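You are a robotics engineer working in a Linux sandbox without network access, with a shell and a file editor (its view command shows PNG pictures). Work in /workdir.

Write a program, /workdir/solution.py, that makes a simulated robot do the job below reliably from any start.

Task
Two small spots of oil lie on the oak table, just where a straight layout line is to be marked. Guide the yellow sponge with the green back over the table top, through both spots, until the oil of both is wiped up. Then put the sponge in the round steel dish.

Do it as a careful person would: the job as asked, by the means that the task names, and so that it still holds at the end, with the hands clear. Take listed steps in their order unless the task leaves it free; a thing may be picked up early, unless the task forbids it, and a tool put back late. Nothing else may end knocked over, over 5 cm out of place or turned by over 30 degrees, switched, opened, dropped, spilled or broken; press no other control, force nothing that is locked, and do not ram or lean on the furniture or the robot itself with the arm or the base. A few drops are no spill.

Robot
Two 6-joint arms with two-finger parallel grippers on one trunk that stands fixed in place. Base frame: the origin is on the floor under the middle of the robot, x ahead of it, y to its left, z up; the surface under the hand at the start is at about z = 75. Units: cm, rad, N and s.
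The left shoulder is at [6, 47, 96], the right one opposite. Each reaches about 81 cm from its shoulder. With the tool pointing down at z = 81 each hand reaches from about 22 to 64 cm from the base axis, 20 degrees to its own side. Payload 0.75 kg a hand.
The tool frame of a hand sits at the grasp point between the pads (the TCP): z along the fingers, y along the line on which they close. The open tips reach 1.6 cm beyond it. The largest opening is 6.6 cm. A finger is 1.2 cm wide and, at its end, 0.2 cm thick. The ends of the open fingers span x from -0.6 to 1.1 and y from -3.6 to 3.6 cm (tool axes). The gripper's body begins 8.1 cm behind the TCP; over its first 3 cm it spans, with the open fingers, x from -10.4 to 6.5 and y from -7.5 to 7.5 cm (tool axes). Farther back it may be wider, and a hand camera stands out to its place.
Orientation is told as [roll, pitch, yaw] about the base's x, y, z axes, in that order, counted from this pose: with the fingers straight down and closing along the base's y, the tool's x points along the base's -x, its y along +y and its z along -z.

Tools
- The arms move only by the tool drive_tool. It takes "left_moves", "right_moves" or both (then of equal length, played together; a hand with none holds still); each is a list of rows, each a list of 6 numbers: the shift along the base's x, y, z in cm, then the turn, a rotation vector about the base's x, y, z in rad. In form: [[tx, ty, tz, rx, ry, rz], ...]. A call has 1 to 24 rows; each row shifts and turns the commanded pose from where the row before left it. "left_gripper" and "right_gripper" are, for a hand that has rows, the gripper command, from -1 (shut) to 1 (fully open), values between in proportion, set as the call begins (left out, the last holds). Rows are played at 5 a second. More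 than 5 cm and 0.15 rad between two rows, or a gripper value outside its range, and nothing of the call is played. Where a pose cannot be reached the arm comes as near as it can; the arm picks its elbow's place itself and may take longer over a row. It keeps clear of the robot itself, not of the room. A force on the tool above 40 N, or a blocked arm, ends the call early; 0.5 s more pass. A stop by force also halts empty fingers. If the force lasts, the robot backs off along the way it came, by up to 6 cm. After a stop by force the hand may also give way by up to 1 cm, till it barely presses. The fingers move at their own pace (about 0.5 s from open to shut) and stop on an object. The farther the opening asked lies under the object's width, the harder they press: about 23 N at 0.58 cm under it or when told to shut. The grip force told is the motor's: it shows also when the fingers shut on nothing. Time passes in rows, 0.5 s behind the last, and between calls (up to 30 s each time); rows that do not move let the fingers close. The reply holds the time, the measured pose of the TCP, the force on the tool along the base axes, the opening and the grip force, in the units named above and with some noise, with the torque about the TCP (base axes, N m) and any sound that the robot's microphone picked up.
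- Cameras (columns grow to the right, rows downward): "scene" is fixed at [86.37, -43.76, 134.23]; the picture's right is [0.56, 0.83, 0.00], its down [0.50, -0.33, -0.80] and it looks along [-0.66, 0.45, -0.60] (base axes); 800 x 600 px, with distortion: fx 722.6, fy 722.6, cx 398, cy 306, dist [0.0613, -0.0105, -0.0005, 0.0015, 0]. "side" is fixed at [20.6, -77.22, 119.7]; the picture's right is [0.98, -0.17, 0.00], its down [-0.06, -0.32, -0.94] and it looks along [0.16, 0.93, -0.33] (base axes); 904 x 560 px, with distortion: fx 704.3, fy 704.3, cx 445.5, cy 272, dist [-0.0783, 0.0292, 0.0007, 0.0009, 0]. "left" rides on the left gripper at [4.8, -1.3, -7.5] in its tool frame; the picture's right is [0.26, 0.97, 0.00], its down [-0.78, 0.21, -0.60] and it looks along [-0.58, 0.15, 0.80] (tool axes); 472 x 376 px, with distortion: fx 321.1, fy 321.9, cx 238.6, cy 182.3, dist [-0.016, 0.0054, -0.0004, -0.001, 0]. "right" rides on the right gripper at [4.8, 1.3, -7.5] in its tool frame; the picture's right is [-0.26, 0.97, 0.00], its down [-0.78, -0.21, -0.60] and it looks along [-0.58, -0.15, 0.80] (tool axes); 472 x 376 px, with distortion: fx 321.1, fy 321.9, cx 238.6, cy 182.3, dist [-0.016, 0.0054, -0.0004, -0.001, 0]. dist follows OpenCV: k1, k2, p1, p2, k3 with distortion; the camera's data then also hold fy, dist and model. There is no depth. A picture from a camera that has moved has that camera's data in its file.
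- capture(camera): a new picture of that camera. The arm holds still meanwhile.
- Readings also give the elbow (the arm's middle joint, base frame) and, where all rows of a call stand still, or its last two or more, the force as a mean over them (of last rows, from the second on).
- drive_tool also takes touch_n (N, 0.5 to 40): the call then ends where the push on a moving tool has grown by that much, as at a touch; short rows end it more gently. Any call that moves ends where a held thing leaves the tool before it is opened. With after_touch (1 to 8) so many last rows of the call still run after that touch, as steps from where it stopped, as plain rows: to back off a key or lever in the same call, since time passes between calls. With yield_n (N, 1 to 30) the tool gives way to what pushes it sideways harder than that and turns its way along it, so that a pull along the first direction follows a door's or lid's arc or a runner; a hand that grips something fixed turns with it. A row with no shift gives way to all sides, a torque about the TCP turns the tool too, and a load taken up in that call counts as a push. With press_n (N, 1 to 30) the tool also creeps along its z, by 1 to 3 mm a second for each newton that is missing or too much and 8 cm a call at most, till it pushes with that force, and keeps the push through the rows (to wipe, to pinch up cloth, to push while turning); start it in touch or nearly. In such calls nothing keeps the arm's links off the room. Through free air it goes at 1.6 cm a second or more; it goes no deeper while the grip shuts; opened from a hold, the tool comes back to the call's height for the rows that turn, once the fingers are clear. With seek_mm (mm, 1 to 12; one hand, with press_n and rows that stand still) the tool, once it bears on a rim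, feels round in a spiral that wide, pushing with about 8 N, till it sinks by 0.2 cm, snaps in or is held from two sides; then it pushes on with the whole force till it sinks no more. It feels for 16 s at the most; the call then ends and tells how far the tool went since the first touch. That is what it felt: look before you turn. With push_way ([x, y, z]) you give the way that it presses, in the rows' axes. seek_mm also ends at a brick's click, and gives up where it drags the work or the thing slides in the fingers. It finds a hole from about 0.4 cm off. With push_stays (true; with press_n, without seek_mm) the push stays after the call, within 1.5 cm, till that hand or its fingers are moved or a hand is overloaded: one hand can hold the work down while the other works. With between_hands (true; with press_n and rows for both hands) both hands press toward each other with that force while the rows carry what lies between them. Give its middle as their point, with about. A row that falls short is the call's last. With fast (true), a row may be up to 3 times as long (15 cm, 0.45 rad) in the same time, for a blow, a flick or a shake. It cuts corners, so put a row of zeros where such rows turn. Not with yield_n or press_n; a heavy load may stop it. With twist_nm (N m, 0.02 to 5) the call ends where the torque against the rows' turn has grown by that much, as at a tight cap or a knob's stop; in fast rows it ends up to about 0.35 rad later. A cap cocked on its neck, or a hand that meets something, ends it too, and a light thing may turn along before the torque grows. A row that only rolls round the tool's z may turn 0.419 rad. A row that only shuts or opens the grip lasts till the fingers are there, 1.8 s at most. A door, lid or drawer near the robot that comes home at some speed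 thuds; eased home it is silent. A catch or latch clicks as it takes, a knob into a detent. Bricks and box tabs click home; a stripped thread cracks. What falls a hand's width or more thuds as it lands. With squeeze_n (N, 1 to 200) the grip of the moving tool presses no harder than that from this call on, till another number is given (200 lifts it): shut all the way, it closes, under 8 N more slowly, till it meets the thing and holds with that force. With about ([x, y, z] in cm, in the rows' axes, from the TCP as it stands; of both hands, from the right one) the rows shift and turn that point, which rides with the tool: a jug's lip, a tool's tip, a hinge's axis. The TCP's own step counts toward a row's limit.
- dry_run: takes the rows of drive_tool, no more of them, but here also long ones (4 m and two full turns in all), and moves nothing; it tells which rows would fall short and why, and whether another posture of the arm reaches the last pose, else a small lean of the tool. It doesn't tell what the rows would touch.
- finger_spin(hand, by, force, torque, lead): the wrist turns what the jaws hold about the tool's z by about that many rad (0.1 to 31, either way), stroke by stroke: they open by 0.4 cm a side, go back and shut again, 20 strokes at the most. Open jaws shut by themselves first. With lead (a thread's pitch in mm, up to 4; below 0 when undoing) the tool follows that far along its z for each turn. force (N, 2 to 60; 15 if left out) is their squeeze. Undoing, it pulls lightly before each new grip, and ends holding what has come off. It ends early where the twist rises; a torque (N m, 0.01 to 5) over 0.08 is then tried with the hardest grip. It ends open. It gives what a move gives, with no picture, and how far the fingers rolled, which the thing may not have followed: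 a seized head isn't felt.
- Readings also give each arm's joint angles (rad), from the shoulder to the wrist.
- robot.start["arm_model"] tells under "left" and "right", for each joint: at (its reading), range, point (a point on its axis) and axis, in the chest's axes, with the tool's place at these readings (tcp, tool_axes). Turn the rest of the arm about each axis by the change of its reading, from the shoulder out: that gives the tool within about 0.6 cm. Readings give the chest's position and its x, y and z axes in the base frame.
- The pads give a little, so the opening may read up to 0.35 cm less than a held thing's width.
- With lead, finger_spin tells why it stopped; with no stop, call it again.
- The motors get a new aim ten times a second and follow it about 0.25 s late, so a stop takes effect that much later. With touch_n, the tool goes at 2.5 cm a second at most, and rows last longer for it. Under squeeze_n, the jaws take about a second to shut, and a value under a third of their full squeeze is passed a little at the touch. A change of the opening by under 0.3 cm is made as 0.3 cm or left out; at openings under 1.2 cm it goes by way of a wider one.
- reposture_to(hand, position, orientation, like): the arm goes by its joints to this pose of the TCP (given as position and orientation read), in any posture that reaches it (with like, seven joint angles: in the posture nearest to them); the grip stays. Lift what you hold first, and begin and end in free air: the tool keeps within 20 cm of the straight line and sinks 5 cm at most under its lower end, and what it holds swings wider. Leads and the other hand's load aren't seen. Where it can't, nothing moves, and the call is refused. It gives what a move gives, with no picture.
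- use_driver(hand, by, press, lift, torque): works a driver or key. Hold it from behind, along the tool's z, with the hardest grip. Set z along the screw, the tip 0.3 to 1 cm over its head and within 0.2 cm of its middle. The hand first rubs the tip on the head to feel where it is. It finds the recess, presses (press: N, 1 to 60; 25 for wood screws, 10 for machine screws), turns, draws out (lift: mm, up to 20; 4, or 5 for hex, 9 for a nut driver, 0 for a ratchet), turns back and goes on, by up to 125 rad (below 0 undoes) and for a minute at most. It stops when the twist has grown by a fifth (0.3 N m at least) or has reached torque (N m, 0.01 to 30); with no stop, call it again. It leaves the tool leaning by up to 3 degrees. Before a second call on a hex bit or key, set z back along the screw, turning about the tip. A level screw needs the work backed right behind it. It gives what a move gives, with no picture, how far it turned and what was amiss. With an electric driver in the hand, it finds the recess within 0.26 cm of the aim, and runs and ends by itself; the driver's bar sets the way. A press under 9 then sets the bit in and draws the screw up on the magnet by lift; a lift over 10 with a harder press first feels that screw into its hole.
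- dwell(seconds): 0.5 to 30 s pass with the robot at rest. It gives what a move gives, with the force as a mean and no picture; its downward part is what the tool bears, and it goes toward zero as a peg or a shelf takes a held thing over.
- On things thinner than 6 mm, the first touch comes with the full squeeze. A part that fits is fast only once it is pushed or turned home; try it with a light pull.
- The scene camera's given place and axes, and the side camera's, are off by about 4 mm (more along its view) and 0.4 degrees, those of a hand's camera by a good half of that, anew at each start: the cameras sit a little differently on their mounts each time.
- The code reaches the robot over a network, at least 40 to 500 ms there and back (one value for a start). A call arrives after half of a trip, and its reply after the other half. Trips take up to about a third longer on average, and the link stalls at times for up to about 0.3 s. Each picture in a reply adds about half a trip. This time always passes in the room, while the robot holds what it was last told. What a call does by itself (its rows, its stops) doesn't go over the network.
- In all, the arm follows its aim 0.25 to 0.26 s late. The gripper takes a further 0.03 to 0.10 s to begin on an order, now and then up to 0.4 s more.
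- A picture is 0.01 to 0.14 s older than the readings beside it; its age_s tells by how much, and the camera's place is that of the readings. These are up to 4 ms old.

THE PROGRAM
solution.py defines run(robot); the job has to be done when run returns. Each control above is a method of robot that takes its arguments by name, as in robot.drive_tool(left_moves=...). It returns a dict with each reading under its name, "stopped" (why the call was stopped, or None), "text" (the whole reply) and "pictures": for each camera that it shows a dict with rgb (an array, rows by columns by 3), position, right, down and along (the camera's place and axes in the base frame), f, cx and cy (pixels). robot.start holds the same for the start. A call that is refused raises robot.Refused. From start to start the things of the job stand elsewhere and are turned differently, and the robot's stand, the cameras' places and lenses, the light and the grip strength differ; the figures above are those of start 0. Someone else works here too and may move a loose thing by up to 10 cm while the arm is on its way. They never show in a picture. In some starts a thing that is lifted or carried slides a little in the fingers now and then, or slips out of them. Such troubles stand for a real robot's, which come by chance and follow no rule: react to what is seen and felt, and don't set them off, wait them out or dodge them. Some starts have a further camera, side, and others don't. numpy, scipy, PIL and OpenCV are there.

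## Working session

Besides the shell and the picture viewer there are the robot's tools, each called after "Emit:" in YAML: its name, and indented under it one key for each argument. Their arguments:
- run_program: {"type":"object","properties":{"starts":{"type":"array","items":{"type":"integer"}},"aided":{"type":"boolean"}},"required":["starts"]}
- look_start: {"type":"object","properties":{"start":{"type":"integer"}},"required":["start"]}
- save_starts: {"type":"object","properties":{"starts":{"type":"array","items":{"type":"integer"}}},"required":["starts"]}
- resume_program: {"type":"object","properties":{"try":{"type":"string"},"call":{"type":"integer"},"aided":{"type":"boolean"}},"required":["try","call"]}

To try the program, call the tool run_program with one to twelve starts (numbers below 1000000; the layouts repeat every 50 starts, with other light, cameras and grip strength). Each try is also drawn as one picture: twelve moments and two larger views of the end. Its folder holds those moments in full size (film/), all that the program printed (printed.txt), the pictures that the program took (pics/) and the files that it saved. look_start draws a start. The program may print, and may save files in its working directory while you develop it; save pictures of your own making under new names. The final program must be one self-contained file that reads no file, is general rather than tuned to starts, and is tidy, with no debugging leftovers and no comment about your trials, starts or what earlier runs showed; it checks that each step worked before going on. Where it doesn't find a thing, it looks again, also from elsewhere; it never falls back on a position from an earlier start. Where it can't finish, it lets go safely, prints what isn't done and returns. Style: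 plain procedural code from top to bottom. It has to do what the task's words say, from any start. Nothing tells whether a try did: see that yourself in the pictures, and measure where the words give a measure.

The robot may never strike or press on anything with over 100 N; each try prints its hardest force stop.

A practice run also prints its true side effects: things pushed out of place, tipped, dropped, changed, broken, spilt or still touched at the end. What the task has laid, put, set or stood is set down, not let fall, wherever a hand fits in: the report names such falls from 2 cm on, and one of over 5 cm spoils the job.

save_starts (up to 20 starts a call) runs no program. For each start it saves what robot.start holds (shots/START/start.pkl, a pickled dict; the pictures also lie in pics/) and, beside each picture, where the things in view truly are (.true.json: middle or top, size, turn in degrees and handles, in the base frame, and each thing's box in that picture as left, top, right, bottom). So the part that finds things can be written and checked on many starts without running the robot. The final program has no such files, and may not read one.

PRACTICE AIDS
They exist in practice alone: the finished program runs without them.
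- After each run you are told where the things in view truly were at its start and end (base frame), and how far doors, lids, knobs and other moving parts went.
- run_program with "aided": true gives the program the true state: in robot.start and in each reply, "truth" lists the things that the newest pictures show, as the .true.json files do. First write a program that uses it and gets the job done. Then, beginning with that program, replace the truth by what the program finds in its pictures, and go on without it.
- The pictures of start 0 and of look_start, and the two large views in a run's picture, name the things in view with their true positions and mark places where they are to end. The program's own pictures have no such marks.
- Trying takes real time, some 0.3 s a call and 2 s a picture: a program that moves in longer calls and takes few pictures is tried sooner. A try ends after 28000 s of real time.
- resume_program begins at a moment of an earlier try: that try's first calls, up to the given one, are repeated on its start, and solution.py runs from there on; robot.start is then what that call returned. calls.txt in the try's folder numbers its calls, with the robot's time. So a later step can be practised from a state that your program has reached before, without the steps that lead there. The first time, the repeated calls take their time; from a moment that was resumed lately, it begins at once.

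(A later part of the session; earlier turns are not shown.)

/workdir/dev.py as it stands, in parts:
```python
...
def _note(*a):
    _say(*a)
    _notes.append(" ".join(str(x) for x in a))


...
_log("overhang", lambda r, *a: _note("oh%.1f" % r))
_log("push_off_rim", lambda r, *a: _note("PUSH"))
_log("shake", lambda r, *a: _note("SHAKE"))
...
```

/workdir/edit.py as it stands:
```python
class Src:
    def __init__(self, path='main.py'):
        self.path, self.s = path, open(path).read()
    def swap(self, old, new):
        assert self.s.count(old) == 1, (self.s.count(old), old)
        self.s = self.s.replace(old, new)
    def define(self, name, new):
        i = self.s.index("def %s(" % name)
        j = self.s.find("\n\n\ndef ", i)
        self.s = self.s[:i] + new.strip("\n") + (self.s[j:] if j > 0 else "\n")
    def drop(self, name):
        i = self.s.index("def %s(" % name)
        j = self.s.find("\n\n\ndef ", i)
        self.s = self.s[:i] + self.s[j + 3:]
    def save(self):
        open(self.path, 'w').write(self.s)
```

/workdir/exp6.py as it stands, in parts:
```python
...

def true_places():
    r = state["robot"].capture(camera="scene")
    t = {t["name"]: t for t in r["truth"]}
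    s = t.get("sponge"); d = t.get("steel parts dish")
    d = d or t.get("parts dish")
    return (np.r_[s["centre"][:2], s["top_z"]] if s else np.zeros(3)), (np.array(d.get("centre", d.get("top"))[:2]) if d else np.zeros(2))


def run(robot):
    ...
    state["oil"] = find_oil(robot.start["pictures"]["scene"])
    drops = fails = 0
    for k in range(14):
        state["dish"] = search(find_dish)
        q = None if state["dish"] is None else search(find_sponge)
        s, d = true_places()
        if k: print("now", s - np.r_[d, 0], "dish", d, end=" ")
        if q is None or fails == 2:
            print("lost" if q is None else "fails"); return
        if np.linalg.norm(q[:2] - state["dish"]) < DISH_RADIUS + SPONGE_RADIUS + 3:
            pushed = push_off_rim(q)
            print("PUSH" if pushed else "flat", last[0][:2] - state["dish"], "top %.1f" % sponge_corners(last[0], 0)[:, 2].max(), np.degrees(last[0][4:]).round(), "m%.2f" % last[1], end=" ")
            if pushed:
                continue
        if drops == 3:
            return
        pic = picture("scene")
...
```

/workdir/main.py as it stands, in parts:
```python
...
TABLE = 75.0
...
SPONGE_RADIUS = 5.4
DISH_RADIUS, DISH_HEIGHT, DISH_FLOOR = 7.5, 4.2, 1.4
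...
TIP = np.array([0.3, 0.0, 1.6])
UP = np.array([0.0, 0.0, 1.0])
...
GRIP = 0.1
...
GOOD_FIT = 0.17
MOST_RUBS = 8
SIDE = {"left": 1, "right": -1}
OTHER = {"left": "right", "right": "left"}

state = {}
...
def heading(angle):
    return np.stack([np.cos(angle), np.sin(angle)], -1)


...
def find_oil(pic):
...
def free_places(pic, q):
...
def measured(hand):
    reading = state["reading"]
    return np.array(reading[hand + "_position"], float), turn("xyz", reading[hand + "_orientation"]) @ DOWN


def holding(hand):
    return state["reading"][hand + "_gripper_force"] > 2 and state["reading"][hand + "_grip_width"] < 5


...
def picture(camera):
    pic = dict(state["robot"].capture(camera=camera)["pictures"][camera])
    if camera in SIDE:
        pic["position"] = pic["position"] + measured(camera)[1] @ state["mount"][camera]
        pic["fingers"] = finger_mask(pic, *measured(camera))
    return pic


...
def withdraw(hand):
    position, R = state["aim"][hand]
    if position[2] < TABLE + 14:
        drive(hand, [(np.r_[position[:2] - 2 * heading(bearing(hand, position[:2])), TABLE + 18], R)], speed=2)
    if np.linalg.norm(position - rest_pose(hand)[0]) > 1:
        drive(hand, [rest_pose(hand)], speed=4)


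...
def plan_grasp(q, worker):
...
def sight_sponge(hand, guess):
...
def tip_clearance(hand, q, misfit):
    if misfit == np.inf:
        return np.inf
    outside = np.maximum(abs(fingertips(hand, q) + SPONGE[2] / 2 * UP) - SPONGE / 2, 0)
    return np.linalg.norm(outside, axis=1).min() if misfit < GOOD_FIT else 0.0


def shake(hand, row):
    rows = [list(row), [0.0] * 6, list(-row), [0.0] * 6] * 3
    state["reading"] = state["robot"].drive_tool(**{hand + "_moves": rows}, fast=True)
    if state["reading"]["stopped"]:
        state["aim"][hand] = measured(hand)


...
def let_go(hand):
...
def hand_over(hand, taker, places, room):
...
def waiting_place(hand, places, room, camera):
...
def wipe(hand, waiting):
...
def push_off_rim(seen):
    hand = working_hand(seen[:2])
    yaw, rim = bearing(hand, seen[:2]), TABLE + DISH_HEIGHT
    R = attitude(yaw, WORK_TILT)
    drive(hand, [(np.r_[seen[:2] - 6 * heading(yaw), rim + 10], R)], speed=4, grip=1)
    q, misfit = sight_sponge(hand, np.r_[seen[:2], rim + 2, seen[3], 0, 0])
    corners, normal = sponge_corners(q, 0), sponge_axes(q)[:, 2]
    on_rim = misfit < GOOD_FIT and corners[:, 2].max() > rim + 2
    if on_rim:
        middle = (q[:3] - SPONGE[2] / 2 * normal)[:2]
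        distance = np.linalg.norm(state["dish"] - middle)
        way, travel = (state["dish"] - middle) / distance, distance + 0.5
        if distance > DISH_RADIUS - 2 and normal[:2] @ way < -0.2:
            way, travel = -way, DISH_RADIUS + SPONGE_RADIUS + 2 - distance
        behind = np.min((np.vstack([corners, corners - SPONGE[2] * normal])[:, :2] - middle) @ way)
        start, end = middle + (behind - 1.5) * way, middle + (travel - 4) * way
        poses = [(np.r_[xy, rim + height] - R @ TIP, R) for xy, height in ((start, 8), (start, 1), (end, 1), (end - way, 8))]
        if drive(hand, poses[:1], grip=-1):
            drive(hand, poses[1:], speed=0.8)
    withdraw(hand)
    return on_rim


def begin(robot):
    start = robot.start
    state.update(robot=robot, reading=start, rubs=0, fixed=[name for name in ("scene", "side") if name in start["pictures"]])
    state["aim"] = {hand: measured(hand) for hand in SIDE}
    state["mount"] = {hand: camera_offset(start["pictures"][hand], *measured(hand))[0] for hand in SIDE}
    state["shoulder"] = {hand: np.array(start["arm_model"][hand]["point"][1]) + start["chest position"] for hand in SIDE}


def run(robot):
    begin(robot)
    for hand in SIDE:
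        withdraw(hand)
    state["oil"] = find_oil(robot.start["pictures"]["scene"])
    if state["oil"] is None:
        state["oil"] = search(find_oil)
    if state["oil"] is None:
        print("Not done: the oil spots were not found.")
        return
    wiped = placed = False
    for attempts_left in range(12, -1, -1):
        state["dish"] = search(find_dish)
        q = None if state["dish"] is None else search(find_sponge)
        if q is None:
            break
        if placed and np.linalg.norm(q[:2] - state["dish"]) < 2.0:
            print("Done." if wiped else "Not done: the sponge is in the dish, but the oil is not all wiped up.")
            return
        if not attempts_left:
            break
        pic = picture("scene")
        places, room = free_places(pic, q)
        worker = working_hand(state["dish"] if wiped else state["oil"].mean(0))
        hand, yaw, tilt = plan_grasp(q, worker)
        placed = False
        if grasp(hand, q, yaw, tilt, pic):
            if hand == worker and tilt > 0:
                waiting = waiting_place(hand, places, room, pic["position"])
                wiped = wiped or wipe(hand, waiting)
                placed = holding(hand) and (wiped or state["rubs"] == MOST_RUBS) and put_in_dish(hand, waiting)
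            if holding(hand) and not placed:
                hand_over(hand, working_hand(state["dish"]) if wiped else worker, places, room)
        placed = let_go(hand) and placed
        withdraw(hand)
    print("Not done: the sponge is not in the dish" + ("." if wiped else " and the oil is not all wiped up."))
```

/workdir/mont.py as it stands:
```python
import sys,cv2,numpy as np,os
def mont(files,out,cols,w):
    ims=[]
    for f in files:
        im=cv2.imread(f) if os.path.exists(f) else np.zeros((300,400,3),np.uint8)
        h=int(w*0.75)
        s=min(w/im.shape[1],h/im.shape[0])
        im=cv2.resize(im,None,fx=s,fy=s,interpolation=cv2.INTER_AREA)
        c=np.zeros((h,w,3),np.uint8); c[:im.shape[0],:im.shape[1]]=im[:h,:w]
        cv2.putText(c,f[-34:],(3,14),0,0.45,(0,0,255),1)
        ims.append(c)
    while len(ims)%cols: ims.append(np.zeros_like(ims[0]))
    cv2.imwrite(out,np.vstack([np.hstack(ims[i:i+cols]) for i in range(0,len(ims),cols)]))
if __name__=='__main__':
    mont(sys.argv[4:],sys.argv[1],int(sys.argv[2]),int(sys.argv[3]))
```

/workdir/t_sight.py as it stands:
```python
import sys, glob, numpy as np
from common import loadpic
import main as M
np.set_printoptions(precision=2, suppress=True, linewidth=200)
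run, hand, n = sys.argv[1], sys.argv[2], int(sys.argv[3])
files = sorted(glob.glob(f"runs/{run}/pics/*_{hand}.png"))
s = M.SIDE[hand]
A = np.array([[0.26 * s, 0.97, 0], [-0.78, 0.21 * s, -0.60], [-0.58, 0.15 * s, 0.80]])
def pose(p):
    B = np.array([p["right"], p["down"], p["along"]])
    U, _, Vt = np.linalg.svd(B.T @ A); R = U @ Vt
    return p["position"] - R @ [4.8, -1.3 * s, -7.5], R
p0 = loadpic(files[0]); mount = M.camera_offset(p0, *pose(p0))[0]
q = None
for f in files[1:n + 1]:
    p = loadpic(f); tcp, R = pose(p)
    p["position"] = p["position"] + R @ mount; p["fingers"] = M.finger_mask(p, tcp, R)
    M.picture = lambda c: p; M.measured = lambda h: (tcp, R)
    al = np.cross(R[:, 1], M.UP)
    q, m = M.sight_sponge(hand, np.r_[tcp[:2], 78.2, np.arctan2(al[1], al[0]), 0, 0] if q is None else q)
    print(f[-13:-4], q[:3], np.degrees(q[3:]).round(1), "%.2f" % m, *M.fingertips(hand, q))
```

```bash
cd /workdir && python3 - <<'EOF'
import glob
for run in ("031_start30", "031_start37"):
    print(run, [f[-13:-10] for f in sorted(glob.glob(f"runs/{run}/pics/*_right.png"))])
EOF
python3 t_sight.py 031_start30 right 60 | tail -17 | cut -c1-110; echo; python3 t_sight.py 031_start37 right 60 | tail -17 | cut -c1-110
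```

```text
031_start30 ['000', '012', '014', '016', '019', '021', '024', '030', '039', '051', '059', '061', '063', '066', '068', '072', '074', '077', '079', '087', '094', '096', '098', '101', '103', '105', '109']
031_start37 ['000', '012', '014', '016', '019', '021', '024', '026', '032', '036', '044', '057', '070', '083', '096', '102', '104', '106', '109', '111', '113', '117', '125', '131', '133', '135', '137', '140', '142', '144', '147']
059_right [ 46.61 -14.45  79.61] [48.6  4.3  2.1] 0.02 [-0.27 -2.42  5.95] [-1.05  3.85  4.02]
061_right [ 46.74 -14.61  79.51] [48.3  3.9  2.3] 0.02 [ 0.46 -2.21  3.25] [0.51 4.19 1.66]
063_right [ 46.87 -14.76  79.52] [48.1  3.8  2.2] 0.02 [ 0.64 -2.19  1.14] [ 0.57  4.21 -0.45]
066_right [ 46.85 -15.03  79.99] [43.5  0.1 -3.5] 0.02 [ 0.8  -3.29  0.2 ] [ 0.23  3.23 -0.6 ]
068_right [ 46.81 -15.07  80.03] [42.5 -0.8 -4. ] 0.02 [ 0.9  -3.29  0.08] [ 0.22  3.24 -0.61]
072_right [ 46.33 -15.56  81.88] [43.   1.5 -3.1] 0.02 [ 0.91 -3.27  0.29] [ 0.24  3.24 -0.61]
074_right [ 46.44 -15.64  82.25] [40.1  1.3 -5.9] 0.02 [ 1.26 -3.25  0.04] [ 0.27  3.24 -0.63]
077_right [ 46.67 -15.54  81.86] [44.   7.9  1.5] 0.02 [ 0.89 -3.11  1.15] [ 0.32  3.22 -0.64]
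079_right [ 46.01 -14.59  79.68] [45.7  5.   1.5] 0.02 [ 0.69 -4.16  3.55] [0.37 2.24 1.97]
087_right [ 46.25 -14.48  79.77] [45.3  4.   2.5] 0.03 [-6.82 -1.9   8.27] [-6.13  4.65  7.79]
094_right [ 45.84 -14.58  79.55] [45.3  4.1  2.2] 0.02 [-0.23 -2.42  5.99] [-0.99  3.83  4.03]
096_right [ 45.99 -14.77  79.48] [45.1  3.9  2.3] 0.01 [ 0.28 -2.16  3.16] [0.29 4.25 1.57]
098_right [ 46.12 -14.92  79.48] [44.9  3.7  2.2] 0.02 [ 0.68 -2.22  1.18] [ 0.63  4.18 -0.4 ]
101_right [ 46.19 -14.89  79.59] [44.9  3.9  2.2] 0.02 [ 0.23 -3.33  0.96] [ 0.25  3.08 -0.61]
103_right [ 47.19 -15.36  80.11] [47.1  9.3  7.2] 0.09 [-0.22 -3.04 -1.13] [-0.06  3.49 -2.03]
105_right [ 47.21 -15.36  80.13] [47.4  9.6  7.8] 0.09 [-0.21 -3.06 -1.12] [-0.03  3.47 -2.1 ]
109_right [ 46.35 -15.09  79.94] [45.1  4.2  1.8] 0.02 [-0.29 -3.25  1.98] [-0.22  3.35  2.01]

096_right [ 53.89 -24.4   80.06] [47.9 -2.1 -3.5] 0.03 [-7.76 -1.15  7.6 ] [-5.25  4.94  8.05]
102_right [ 53.66 -24.03  80.1 ] [48.  -2.  -3.5] 0.02 [-1.49 -3.58  4.87] [-1.31  2.93  3.82]
104_right [ 53.47 -23.57  80.19] [48.6 -1.3 -3.5] 0.02 [ 0.63 -3.02  3.43] [0.69 3.38 1.81]
106_right [ 53.26 -23.4   80.19] [48.9 -0.9 -3.4] 0.02 [ 0.13 -2.88  0.94] [ 0.17  3.51 -0.71]
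109_right [ 53.29 -23.47  80.12] [48.9 -1.  -3.5] 0.03 [ 0.29 -3.07  0.76] [ 0.24  3.34 -0.81]
111_right [ 53.63 -24.36  79.9 ] [48.5  1.   1.9] 0.05 [ 0.85 -3.08 -0.42] [ 0.78  3.49 -1.06]
113_right [ 53.63 -24.39  79.94] [48.7  1.3  2.4] 0.05 [ 0.89 -3.09 -0.39] [ 0.85  3.48 -1.1 ]
117_right [ 53.36 -24.44  79.7 ] [44.3 -2.6 -3.5] 0.01 [ 0.89 -3.03  1.9 ] [0.33 3.54 2.14]
125_right [ 53.77 -24.37  80.05] [44.5 -2.2 -3.5] 0.03 [-7.67 -1.72  7.57] [-5.55  4.52  8.03]
131_right [ 53.58 -23.96  80.13] [44.8 -1.7 -3.6] 0.01 [-1.62 -3.56  5.02] [-1.45  2.96  3.96]
133_right [ 53.35 -23.44  80.21] [45.4 -1.  -3.5] 0.02 [ 0.61 -3.04  3.25] [0.72 3.34 1.57]
135_right [ 53.19 -23.34  80.18] [45.5 -0.9 -3.3] 0.02 [ 0.42 -2.76  1.02] [ 0.39  3.64 -0.6 ]
137_right [ 53.26 -23.47  80.16] [45.8 -0.9 -3.4] 0.02 [ 0.19 -3.22  0.92] [ 0.17  3.19 -0.67]
140_right [ 53.61 -24.24  79.93] [47.2  0.9  1.9] 0.07 [ 0.62 -3.16 -0.53] [ 0.79  3.42 -1.11]
142_right [ 54.08 -24.69  80.07] [48.3  8.2 10.5] 0.12 [ 0.39 -3.18 -1.13] [ 0.48  3.29 -2.46]
144_right [ 54.14 -24.66  80.09] [48.2  8.4 10.8] 0.12 [ 0.38 -3.19 -1.1 ] [ 0.45  3.27 -2.46]
147_right [ 53.21 -24.1   79.47] [49.1 -2.6 -3.4] 0.01 [-0.13 -3.69  1.96] [0.12 2.86 2.8 ]
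```

View /workdir/runs/031_start39/film.png

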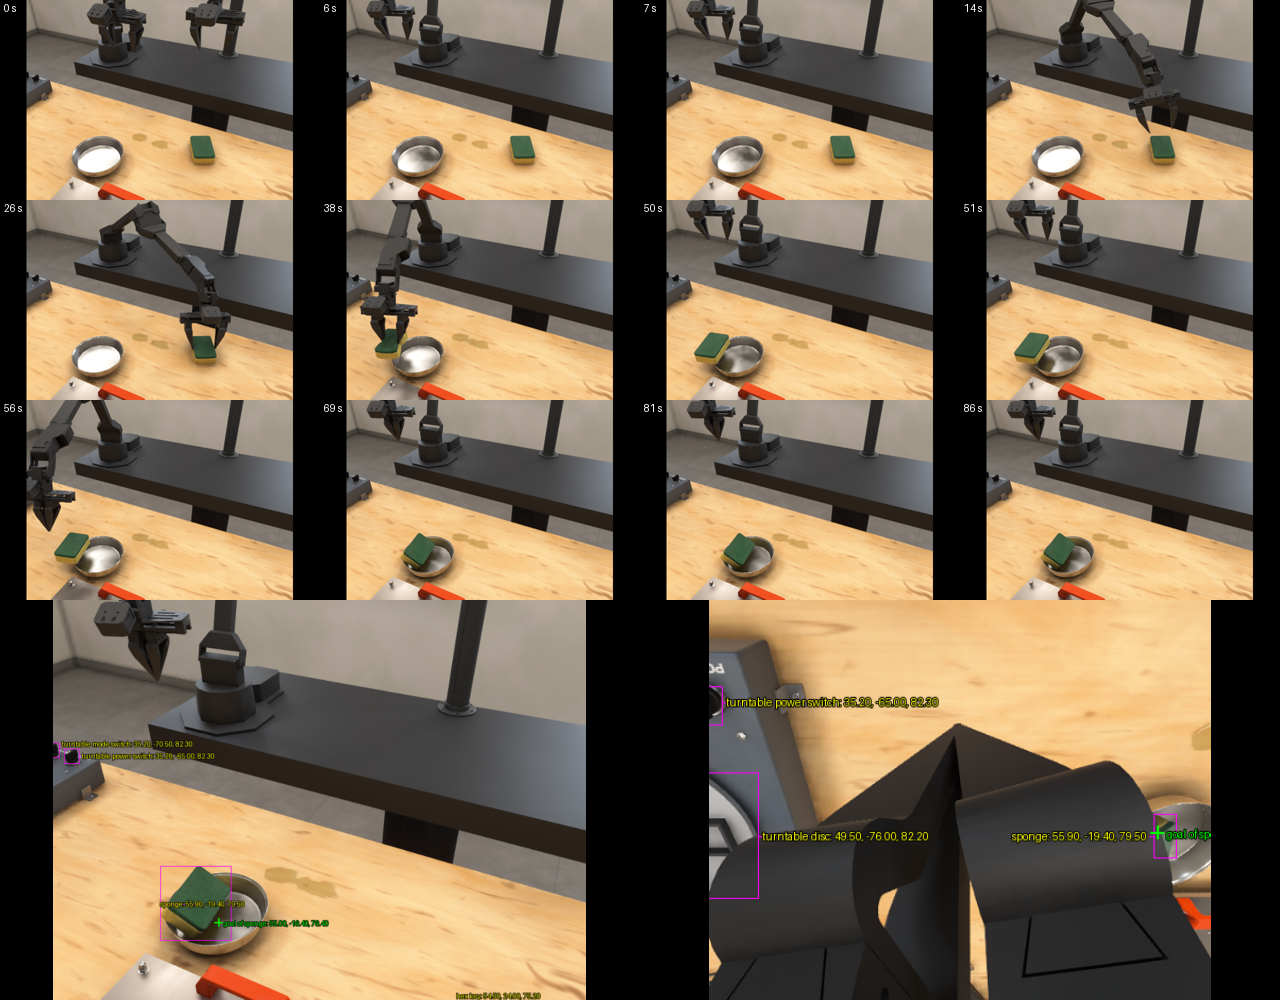

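```bash
cd /workdir && cat > e.py <<'EOF'
from edit import Src
s = Src()
s.swap('''        start, end = middle + (behind - 1.5) * way, middle + (travel - 4) * way
        poses = [(np.r_[xy, rim + height] - R @ TIP, R) for xy, height in ((start, 8), (start, 1), (end, 1), (end - way, 8))]
        if drive(hand, poses[:1], grip=-1):
            drive(hand, poses[1:], speed=0.8)
''', '''        start = np.r_[middle + (behind - 1.5) * way, rim + 1.4] - R @ TIP
        if drive(hand, [(start + 7 * UP, R)], grip=-1) and drive(hand, [(start, R)], speed=1):
            slide(hand, np.r_[way, 0], travel - behind - 2.5, start[2])
        drive(hand, [(state["aim"][hand][0] + np.r_[-1.5 * way, 7], R)], speed=1)
        drive(hand, [], grip=1)
''')
s.save()
x = Src("exp6.py")
x.swap('''def true_places():''', '''_slide, _drive, track = slide, drive, []


def drive(hand, poses, speed=2.5, grip=None):
    r = _drive(hand, poses, speed, grip)
    p, R = measured(hand)
    track.append((p + R @ TIP)[2] - TABLE - DISH_HEIGHT)
    return r


def slide(hand, way, distance, height):
    del track[:-1]
    _slide(hand, way, distance, height)
    if state["reading"][hand + "_grip_width"] < 1:
        print("tip", np.array(track), end=" ")


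def true_places():''')
x.swap('print("lost" if q is None else "fails"); return', 'print("lost" if q is None else "fails", state["dish"]); return')
x.save()
EOF
python3 e.py; (cat main.py; echo "SEED = 1"; cat exp6.py) > solution.py; python3 -c "import solution"
```

```text
(no output)
```

Emit:
run_program:
  starts: [29,37,39,4]
  aided: true

```text
start 29: the program ran to its end; ended at 256 s after 172 calls; force stops 0; side effects: sponge was laid on the spill, not wiped over it; picture: runs/032_start29/film.png
truly, at the start (base frame, cm): sponge middle [38.6, 3.8, 76.6]; parts dish top [51.5, -10.8, 76.4], turned -85.0 degrees; steel parts dish middle [51.5, -10.8, 77.1], turned -85.0 degrees; hex key middle [49.5, 24.0, 75.2], turned -86.0 degrees; green practice cube middle [49.3, 34.7, 76.8], turned -88.0 degrees; turntable power switch middle [30.2, -65.0, 82.3], turned to 0.0 degrees (shut 0.0, open 60.0); blue practice cube middle [49.3, 38.5, 76.8], turned -90.0 degrees; black practice cube middle [53.1, 38.5, 76.8], turned -89.0 degrees; cube tray middle [51.2, 38.5, 75.8], turned -90.0 degrees
truly, at the end (base frame, cm): sponge middle [51.3, -9.9, 78.0]; parts dish top [51.5, -10.8, 76.4], turned -85.0 degrees; turntable power switch middle [30.2, -65.0, 82.3], turned to 0.0 degrees (shut 0.0, open 60.0); red practice cube middle [49.3, 42.3, 76.8], turned -92.0 degrees; blue practice cube middle [49.3, 38.5, 76.8], turned -90.0 degrees; green practice cube middle [49.3, 34.7, 76.8], turned -88.0 degrees; turntable mode switch middle [30.2, -70.5, 82.3], turned to 0.0 degrees (shut 0.0, open 60.0); yellow practice cube middle [53.1, 42.3, 76.8], turned -91.0 degrees; cube tray middle [51.2, 38.5, 75.8], turned -90.0 degrees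; black practice cube middle [53.1, 38.5, 76.8], turned -89.0 degrees; thumb screw middle [52.5, 49.8, 76.4], turned -90.0 degrees; turntable speed switch middle [30.2, -76.0, 82.3], turned to 0.0 degrees (shut 0.0, open 60.0); hex key middle [49.5, 24.0, 75.2], turned -86.0 degrees; turntable disc middle [44.5, -76.0, 82.2], turned to 0.0 degrees (shut 0.0, open 360.0); yellow box stop release knob middle [68.5, 39.7, 87.4], turned to -0.0 degrees (shut 0.0, open 40.0); yellow box stop button middle [68.5, 39.7, 86.2], slid to -0.0 (shut 0.0, open 0.5)
truly, parts that move: turntable power switch turns from 0 (shut) to 60 (open) degrees: 0 at the start, 0 to 0 on the way, 0 at the end; yellow box stop release knob turns from 0 (shut) to 40 (open) degrees: -0 at the start, -0 to -0 on the way, -0 at the end; yellow box stop button slides from 0 (shut) to 5 (open) mm: -0 at the start, -0 to -0 on the way, -0 at the end; turntable mode switch turns from 0 (shut) to 60 (open) degrees: 0 at the start, 0 to 0 on the way, 0 at the end; turntable speed switch turns from 0 (shut) to 60 (open) degrees: 0 at the start, 0 to 0 on the way, 0 at the end; turntable disc turns from 0 (shut) to 360 (open) degrees: 0 at the start, 0 to 0 on the way, 0 at the end; mouse wheel turns from 0 (shut) to 360 (open) degrees: -0 at the start, -0 to -0 on the way, -0 at the end
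r True 
DROP now [ 0.6 -2.6 82.4] dish [ 51.5 -10.8] tip [2.8 1.7 1.4 1.4 1.4 1.3] PUSH [ 0.5 -2.8] top 82.4 [-24.  -8.] m0.02 now [ 0.5 -1.4 80.3] dish [ 51.5 -10.8] flat [ 0.4 -2.1] top 80.3 [-8. -4.] m0.02 r False now [ 0.3 -1.1 79.6] dish [ 51.5 -10.8] flat [ 0.2 -1.9] top 79.7 [-1. -1.] m0.02 r True 
DROP now [-0.7  4.  84.3] dish [ 51.5 -10.8] tip [2.6 0.3 0.5 1.5 1.5 1.5] PUSH [-0.5  2.7] top 84.4 [34.  7.] m0.12 now [-0.4  1.1 79.6] dish [ 51.5 -10.8] flat [-0.6  0.3] top 79.7 [-1. -1.] m0.02 r True 
DROP now [-0.1  3.7 83. ] dish [ 51.5 -10.8] tip [ 2.4 -0.5  1.2  1.3  1.6  1.3] PUSH [-0.3  2.6] top 83.1 [21. -6.] m0.03 now [-0.2  0.9 79.6] dish [ 51.5 -10.8] flat [-0.3  0.2] top 79.7 [-2. -1.] m0.02

start 37: the program ran to its end; ended at 101 s after 68 calls; force stops 0; side effects: sponge was dropped, not set down; sponge was laid on the spill, not wiped over it; sponge was let fall 18 cm into its place; picture: runs/032_start37/film.png
truly, at the start (base frame, cm): sponge middle [32.2, 7.5, 76.6]; parts dish top [52.0, -10.0, 76.4], turned -90.0 degrees; steel parts dish middle [52.0, -10.0, 77.1], turned -90.0 degrees; hex key middle [49.5, 24.0, 75.2], turned -86.0 degrees; green practice cube middle [49.3, 34.7, 76.8], turned -88.0 degrees
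truly, at the end (base frame, cm): sponge middle [22.9, -31.3, 76.6]; parts dish top [52.0, -10.0, 76.4], turned -90.0 degrees; turntable power switch middle [30.2, -65.0, 82.3], turned to 0.0 degrees (shut 0.0, open 60.0); red practice cube middle [49.3, 42.3, 76.8], turned -92.0 degrees; blue practice cube middle [49.3, 38.5, 76.8], turned -90.0 degrees; green practice cube middle [49.3, 34.7, 76.8], turned -88.0 degrees; turntable mode switch middle [30.2, -70.5, 82.3], turned to 0.0 degrees (shut 0.0, open 60.0); yellow practice cube middle [53.1, 42.3, 76.8], turned -91.0 degrees; cube tray middle [51.2, 38.5, 75.8], turned -90.0 degrees; black practice cube middle [53.1, 38.5, 76.8], turned -89.0 degrees; thumb screw middle [52.5, 53.4, 76.4], turned -90.0 degrees; thumb screw middle [52.5, 57.0, 76.4], turned -90.0 degrees; turntable speed switch middle [30.2, -76.0, 82.3], turned to 0.0 degrees (shut 0.0, open 60.0); hex key middle [49.5, 24.0, 75.2], turned -86.0 degrees; turntable disc middle [44.5, -76.0, 82.2], turned to 0.0 degrees (shut 0.0, open 360.0); turntable reset button middle [30.2, -81.5, 81.7], slid to -0.0 (shut 0.0, open 0.3)
truly, parts that move: yellow box stop release knob turns from 0 (shut) to 40 (open) degrees: -0 at the start, -0 to -0 on the way, -0 at the end; turntable power switch turns from 0 (shut) to 60 (open) degrees: 0 at the start, 0 to 0 on the way, 0 at the end; turntable mode switch turns from 0 (shut) to 60 (open) degrees: 0 at the start, 0 to 0 on the way, 0 at the end; turntable speed switch turns from 0 (shut) to 60 (open) degrees: 0 at the start, 0 to 0 on the way, 0 at the end; turntable disc turns from 0 (shut) to 360 (open) degrees: 0 at the start, 0 to 0 on the way, 0 at the end; turntable reset button slides from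 0 (shut) to 3 (open) mm: -0 at the start, -0 to -0 on the way, -0 at the end; yellow box stop button slides from 0 (shut) to 5 (open) mm: -0 at the start, -0 to -0 on the way, -0 at the end
r True 
DROP now [-3.3  5.4 82.4] dish [ 52. -10.] tip [ 1.6 -0.1  0.9  1.4  1.5  1.5  1.4  1.5] PUSH [-3.1  6.6] top 83.6 [ 0. -4.] m0.04 now [-29.1 -21.3  78.2] dish [ 52. -10.] lost [51.9 -9.7]

start 39: the program ran to its end; ended at 74 s after 49 calls; force stops 0; side effects: sponge was dropped, not set down; sponge was laid on the spill, not wiped over it; sponge was let fall 6 cm into its place; picture: runs/032_start39/film.png
truly, at the start (base frame, cm): sponge middle [38.8, 7.3, 76.6]; parts dish top [56.3, -19.3, 76.4], turned -97.0 degrees; steel parts dish middle [56.3, -19.3, 77.1], turned -97.0 degrees; hex key middle [54.5, 24.0, 75.2], turned -86.0 degrees
truly, at the end (base frame, cm): sponge middle [62.2, -32.5, 76.6]; parts dish top [56.3, -19.3, 76.4], turned -97.0 degrees; turntable power switch middle [35.2, -65.0, 82.3], turned to 0.0 degrees (shut 0.0, open 60.0); turntable mode switch middle [35.2, -70.5, 82.3], turned to 0.0 degrees (shut 0.0, open 60.0); red practice cube middle [54.3, 42.3, 76.8], turned -92.0 degrees; blue practice cube middle [54.3, 38.5, 76.8], turned -90.0 degrees; green practice cube middle [54.3, 34.7, 76.8], turned -88.0 degrees; turntable speed switch middle [35.2, -76.0, 82.3], turned to 0.0 degrees (shut 0.0, open 60.0); cube tray middle [56.2, 38.5, 75.8], turned -90.0 degrees; yellow practice cube middle [58.1, 42.3, 76.8], turned -91.0 degrees; black practice cube middle [58.1, 38.5, 76.8], turned -89.0 degrees; thumb screw middle [57.5, 57.0, 76.4], turned -90.0 degrees; hex key middle [54.5, 24.0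, 75.2], turned -86.0 degrees; turntable disc middle [49.5, -76.0, 82.2], turned to 0.0 degrees (shut 0.0, open 360.0); steel parts dish middle [56.3, -19.3, 77.1], turned -97.0 degrees
truly, parts that move: turntable power switch turns from 0 (shut) to 60 (open) degrees: 0 at the start, 0 to 0 on the way, 0 at the end; turntable mode switch turns from 0 (shut) to 60 (open) degrees: 0 at the start, 0 to 0 on the way, 0 at the end; turntable speed switch turns from 0 (shut) to 60 (open) degrees: 0 at the start, 0 to 0 on the way, 0 at the end; turntable disc turns from 0 (shut) to 360 (open) degrees: 0 at the start, 0 to 0 on the way, 0 at the end; laptop power key slides from 0 (shut) to 1 (open) mm: -0 at the start, -0 to -0 on the way, -0 at the end; mouse wheel turns from 0 (shut) to 360 (open) degrees: -0 at the start, -0 to -0 on the way, -0 at the end; laptop enter key slides from 0 (shut) to 1 (open) mm: -0 at the start, -0 to -0 on the way, -0 at the end
r True 
DROP now [  5.9 -13.2  78.2] dish [ 56.3 -19.3] lost [ 55.8 -19.6]

start 4: the program ran to its end; ended at 277 s after 194 calls; force stops 0; side effects: none; picture: runs/032_start4/film.png
truly, at the start (base frame, cm): sponge middle [36.7, 1.9, 76.6]; parts dish top [46.3, -16.9, 76.4], turned -178.0 degrees; hex key middle [44.5, 19.0, 75.2], turned -86.0 degrees; steel parts dish middle [46.3, -16.9, 77.1], turned -178.0 degrees; green practice cube middle [44.3, 29.7, 76.8], turned -88.0 degrees; blue practice cube middle [44.3, 33.5, 76.8], turned -90.0 degrees; black practice cube middle [48.1, 33.5, 76.8], turned -89.0 degrees; cube tray middle [46.2, 33.5, 75.8], turned -90.0 degrees; red practice cube middle [44.3, 37.3, 76.8], turned -92.0 degrees; yellow practice cube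 middle [48.1, 37.3, 76.8], turned -91.0 degrees
truly, at the end (base frame, cm): sponge middle [45.7, -16.0, 78.0]; parts dish top [46.3, -16.9, 76.4], turned -178.0 degrees; red practice cube middle [44.3, 37.3, 76.8], turned -92.0 degrees; blue practice cube middle [44.3, 33.5, 76.8], turned -90.0 degrees; thumb screw middle [47.5, 44.8, 76.4], turned -90.0 degrees; thumb screw middle [47.5, 48.4, 76.4], turned -90.0 degrees; yellow practice cube middle [48.1, 37.3, 76.8], turned -91.0 degrees; thumb screw middle [47.5, 52.0, 76.4], turned -90.0 degrees; green practice cube middle [44.3, 29.7, 76.8], turned -88.0 degrees; black practice cube middle [48.1, 33.5, 76.8], turned -89.0 degrees; cube tray middle [46.2, 33.5, 75.8], turned -90.0 degrees; hex key middle [44.5, 19.0, 75.2], turned -86.0 degrees; yellow stop box middle [63.5, 35.4, 82.3], turned -90.0 degrees; steel parts dish middle [46.3, -16.9, 77.1], turned -178.0 degrees
truly, parts that move: yellow box stop release knob turns from 0 (shut) to 40 (open) degrees: -0 at the start, -0 to -0 on the way, -0 at the end; yellow box stop button slides from 0 (shut) to 5 (open) mm: -0 at the start, -0 to -0 on the way, -0 at the end
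r True 
DROP now [-4.7 -9.1 83.3] dish [ 46.3 -16.9] tip [2.8 1.5 1.1 1.4 1.4 1.5 1.5] PUSH [ -5.4 -10.1] top 83.1 [ 32. -16.] m0.07 now [ -6.5 -13.2  78.2] dish [ 46.3 -16.9] flat [ -7.1 -13. ] top 78.0 [3. 3.] m0.01 r True now [-16.6  19.2  78.2] dish [ 46.3 -16.9] r True 
DROP now [-1.   2.8 82.6] dish [ 46.3 -16.9] tip [2.5 1.8 1.3 0.7 0.5] PUSH [-1.   1.8] top 82.3 [25.  9.] m0.03 now [-0.7  1.1 79.6] dish [ 46.3 -16.9] flat [-1.1  0.8] top 79.7 [2. 3.] m0.02 r True 
DROP now [-1.1  2.7 82.5] dish [ 46.3 -16.9] tip [2.3 1.8 1.3 0.9 0.8] PUSH [-1.2  1.7] top 82.4 [25. 10.] m0.03 now [-0.6  0.9 79.6] dish [ 46.3 -16.9] flat [-1.   0.6] top 79.7 [2. 3.] m0.02
```

```bash
cd /workdir && ls runs/032_start37/film/ | tr '\n' ' '; sed -n 40,60p runs/032_start37/calls.txt | tr '\n' ';'; python3 mont.py view/m.png 3 420 $(ls runs/032_start37/film/* | sed -n 6,11p)
```

```text
00_0s.png 01_6s.png 02_7s.png 03_13s.png 04_33s.png 05_45s.png 06_46s.png 07_57s.png 08_73s.png 09_79s.png 10_96s.png 11_101s.png 40 55.3 s drive_tool;41 57.0 s drive_tool;42 58.6 s drive_tool;43 60.3 s drive_tool;44 62.0 s drive_tool;45 63.6 s drive_tool;46 65.3 s drive_tool;47 68.0 s drive_tool;48 69.8 s drive_tool;49 73.3 s drive_tool;50 73.4 s capture;51 73.7 s capture;52 74.0 s capture;53 76.6 s drive_tool;54 76.7 s capture;55 79.3 s drive_tool;56 81.7 s drive_tool;57 81.9 s capture;58 84.4 s drive_tool;59 87.5 s drive_tool;60 87.7 s capture;
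```

View /workdir/view/m.png

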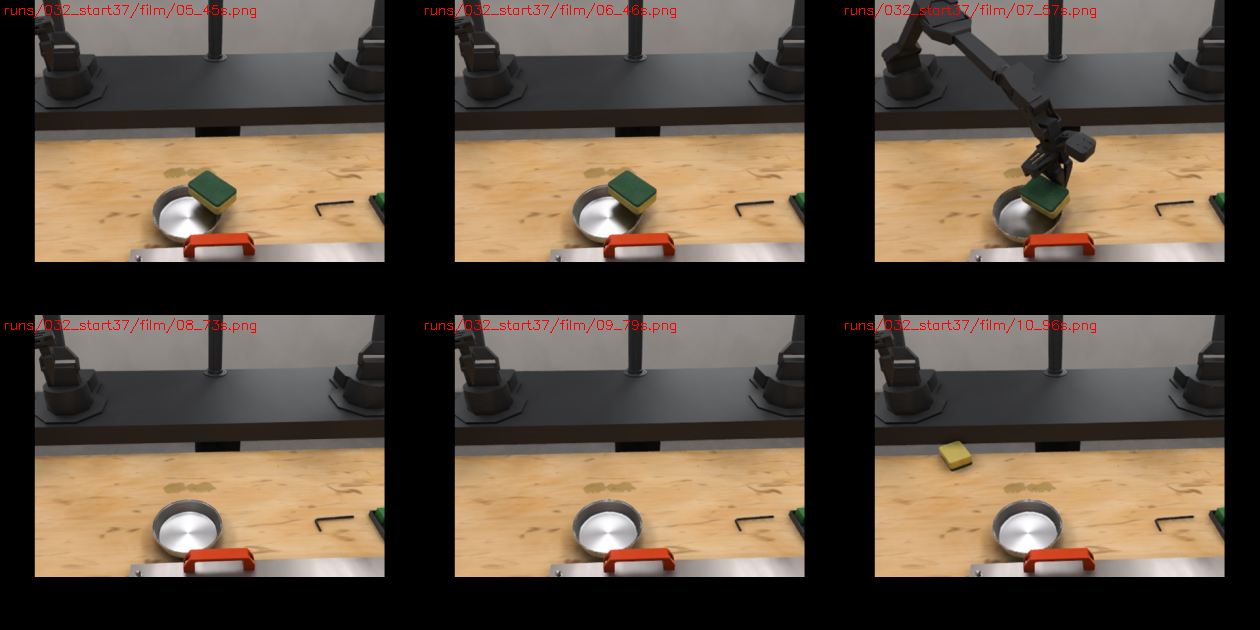

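```bash
cd /workdir && cat > e.py <<'EOF'
from edit import Src
s = Src()
s.swap('''        start = np.r_[middle + (behind - 1.5) * way, rim + 1.4] - R @ TIP
''', '''        start = np.r_[middle + (behind - 1.5) * way, rim + 1.6] - R @ TIP
''')
s.swap('''        drive(hand, [(state["aim"][hand][0] + np.r_[-1.5 * way, 7], R)], speed=1)
        drive(hand, [], grip=1)
''', '''            slide(hand, np.r_[-way, 0], 3.5, start[2] + 0.5)
        let_go(hand)
''')
s.define("run", '''
def run(robot):
    begin(robot)
    for hand in SIDE:
        withdraw(hand)
    state["oil"] = find_oil(robot.start["pictures"]["scene"])
    if state["oil"] is None:
        state["oil"] = search(find_oil)
    if state["oil"] is None:
        print("Not done: the oil spots were not found.")
        return
    wiped = placed = False
    for rounds_left in range(MOST_ROUNDS, -1, -1):
        state["dish"] = search(find_dish)
        q = None if state["dish"] is None else search(find_sponge)
        if q is None:
            break
        distance = np.linalg.norm(q[:2] - state["dish"])
        if distance < DISH_RADIUS + SPONGE_RADIUS + 1 and push_off_rim(q):
            continue
        if distance < DISH_RADIUS / 2 and (placed or not rounds_left):
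            print("Done." if wiped else "Not done: the sponge is in the dish, but the oil is not all wiped up.")
            return
        if not rounds_left:
            break
        pic = picture("scene")
        places, room = free_places(pic, q)
        worker = working_hand(state["dish"] if wiped else state["oil"].mean(0))
        hand, yaw, tilt = plan_grasp(q, worker)
        placed = False
        if grasp(hand, q, yaw, tilt, pic):
            if hand == worker and tilt > 0:
                waiting = waiting_place(hand, places, room, pic["position"])
                wiped = wiped or wipe(hand, waiting)
                placed = holding(hand) and (wiped or state["rubs"] == MOST_RUBS) and put_in_dish(hand, waiting)
            if holding(hand) and not placed:
                hand_over(hand, working_hand(state["dish"]) if wiped else worker, places, room)
        if not let_go(hand):
            print("The sponge does not come off the open fingers.")
            break
        withdraw(hand)
    print("Not done: the sponge is not in the dish" + ("." if wiped else " and the oil is not all wiped up."))
''')
s.swap("MOST_RUBS = 8\n", "MOST_RUBS = 8\nMOST_ROUNDS = 12\n")
s.save()
d = Src("dev.py")
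d.swap('lambda r, *a: _note("PUSH")', 'lambda r, *a: _note("PUSHED" if r else "flat")')
d.save()
EOF
python3 e.py
cat > exp7.py <<'EOF'


_orig = dict(globals())
_done = []


def _slip(hand):
    drive(hand, [], grip=1)
    if tip_clearance(hand, *sight_sponge(hand, np.r_[measured(hand)[0], np.arctan2(*np.cross(measured(hand)[1][:, 1], UP)[1::-1]), 0, 0])) < 0.3:
        shake(hand, np.r_[0, 0, 0, 0.3 * UP])
    drive(hand, [], grip=GRIP)
    _note("<<SLIP>>")


def carry(hand, xy, yaw):
    if not _done and (FAULT == "slip_right" and hand == "right" or FAULT == "slip_left" and hand == "left"):
        _done.append(1)
        here = measured(hand)[0][:2]
        _orig["carry"](hand, (here + xy) / 2, yaw)
        _slip(hand)
    return _orig["carry"](hand, xy, yaw)


def set_down(hand, xy, yaw, floor=0.0):
    if floor and not _done and FAULT == "slip_dish":
        _done.append(1)
        _slip(hand)
    if floor and not _done and FAULT in ("miss", "miss_side"):
        _done.append(1)
        xy = xy + (2.8 * heading(yaw) if FAULT == "miss" else 3.5 * heading(yaw + 1.57))
        _orig["carry"](hand, xy, yaw)
        _note("<<MISS>>")
    return _orig["set_down"](hand, xy, yaw, floor)


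def has_slid(hand):
    if not _done and FAULT == "slid":
        _done.append(1)
        _note("<<SLID>>")
        return True
    return _orig["has_slid"](hand)


def put_in_dish(hand, waiting):
    global search, REACH
    if not _done and FAULT == "dish_moved":
        _done.append(1)

        def search(finder):
            global search
            search = _orig["search"]
            _note("<<DISH>>")
            return search(finder) + [-2, 6]
    if not _done and FAULT == "left_places":
        _done.append(1)
        REACH = 30
        r = _orig["put_in_dish"](hand, waiting)
        REACH = _orig["REACH"]
        return r
    return _orig["put_in_dish"](hand, waiting)


def working_hand(xy):
    if FAULT == "left_places" and np.linalg.norm(xy - state["dish"]) < 4:
        return "left"
    return _orig["working_hand"](xy)


def grasp(hand, seen, yaw, tilt, scene):
    if not _done and FAULT.startswith("moved"):
        _done.append(1)
        if _orig["grasp"](hand, seen, yaw, tilt, scene):
            place = seen[:2] + ([-3, 8] if FAULT == "moved_far" else [2.5, -2])
            carry(hand, place, yaw + 0.3) and set_down(hand, place, yaw + 0.3)
        let_go(hand)
        withdraw(hand)
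        _note("<<MOVED>>")
    return _orig["grasp"](hand, seen, yaw, tilt, scene)


def run(robot):
    global FAULT
    x = [t for t in robot.start["truth"] if t["name"] == "sponge"][0]["centre"][0]
    FAULT = FAULTS[min(FAULTS, key=lambda k: abs(k - x))]
    _note(FAULT)
    _orig["run"](robot)
EOF
(cat main.py dev.py; echo 'FAULTS = {38.6: "slip_right", 32.7: "slip_left", 30.7: "slip_dish", 42.0: "moved_far", 41.1: "dish_moved", 32.9: "left_places", 38.8: "miss", 36.7: "slid", 32.2: "miss_side", 35.8: "moved_near"}'; cat exp7.py) > solution.py; python3 -c "import solution"
```

```text
(no output)
```

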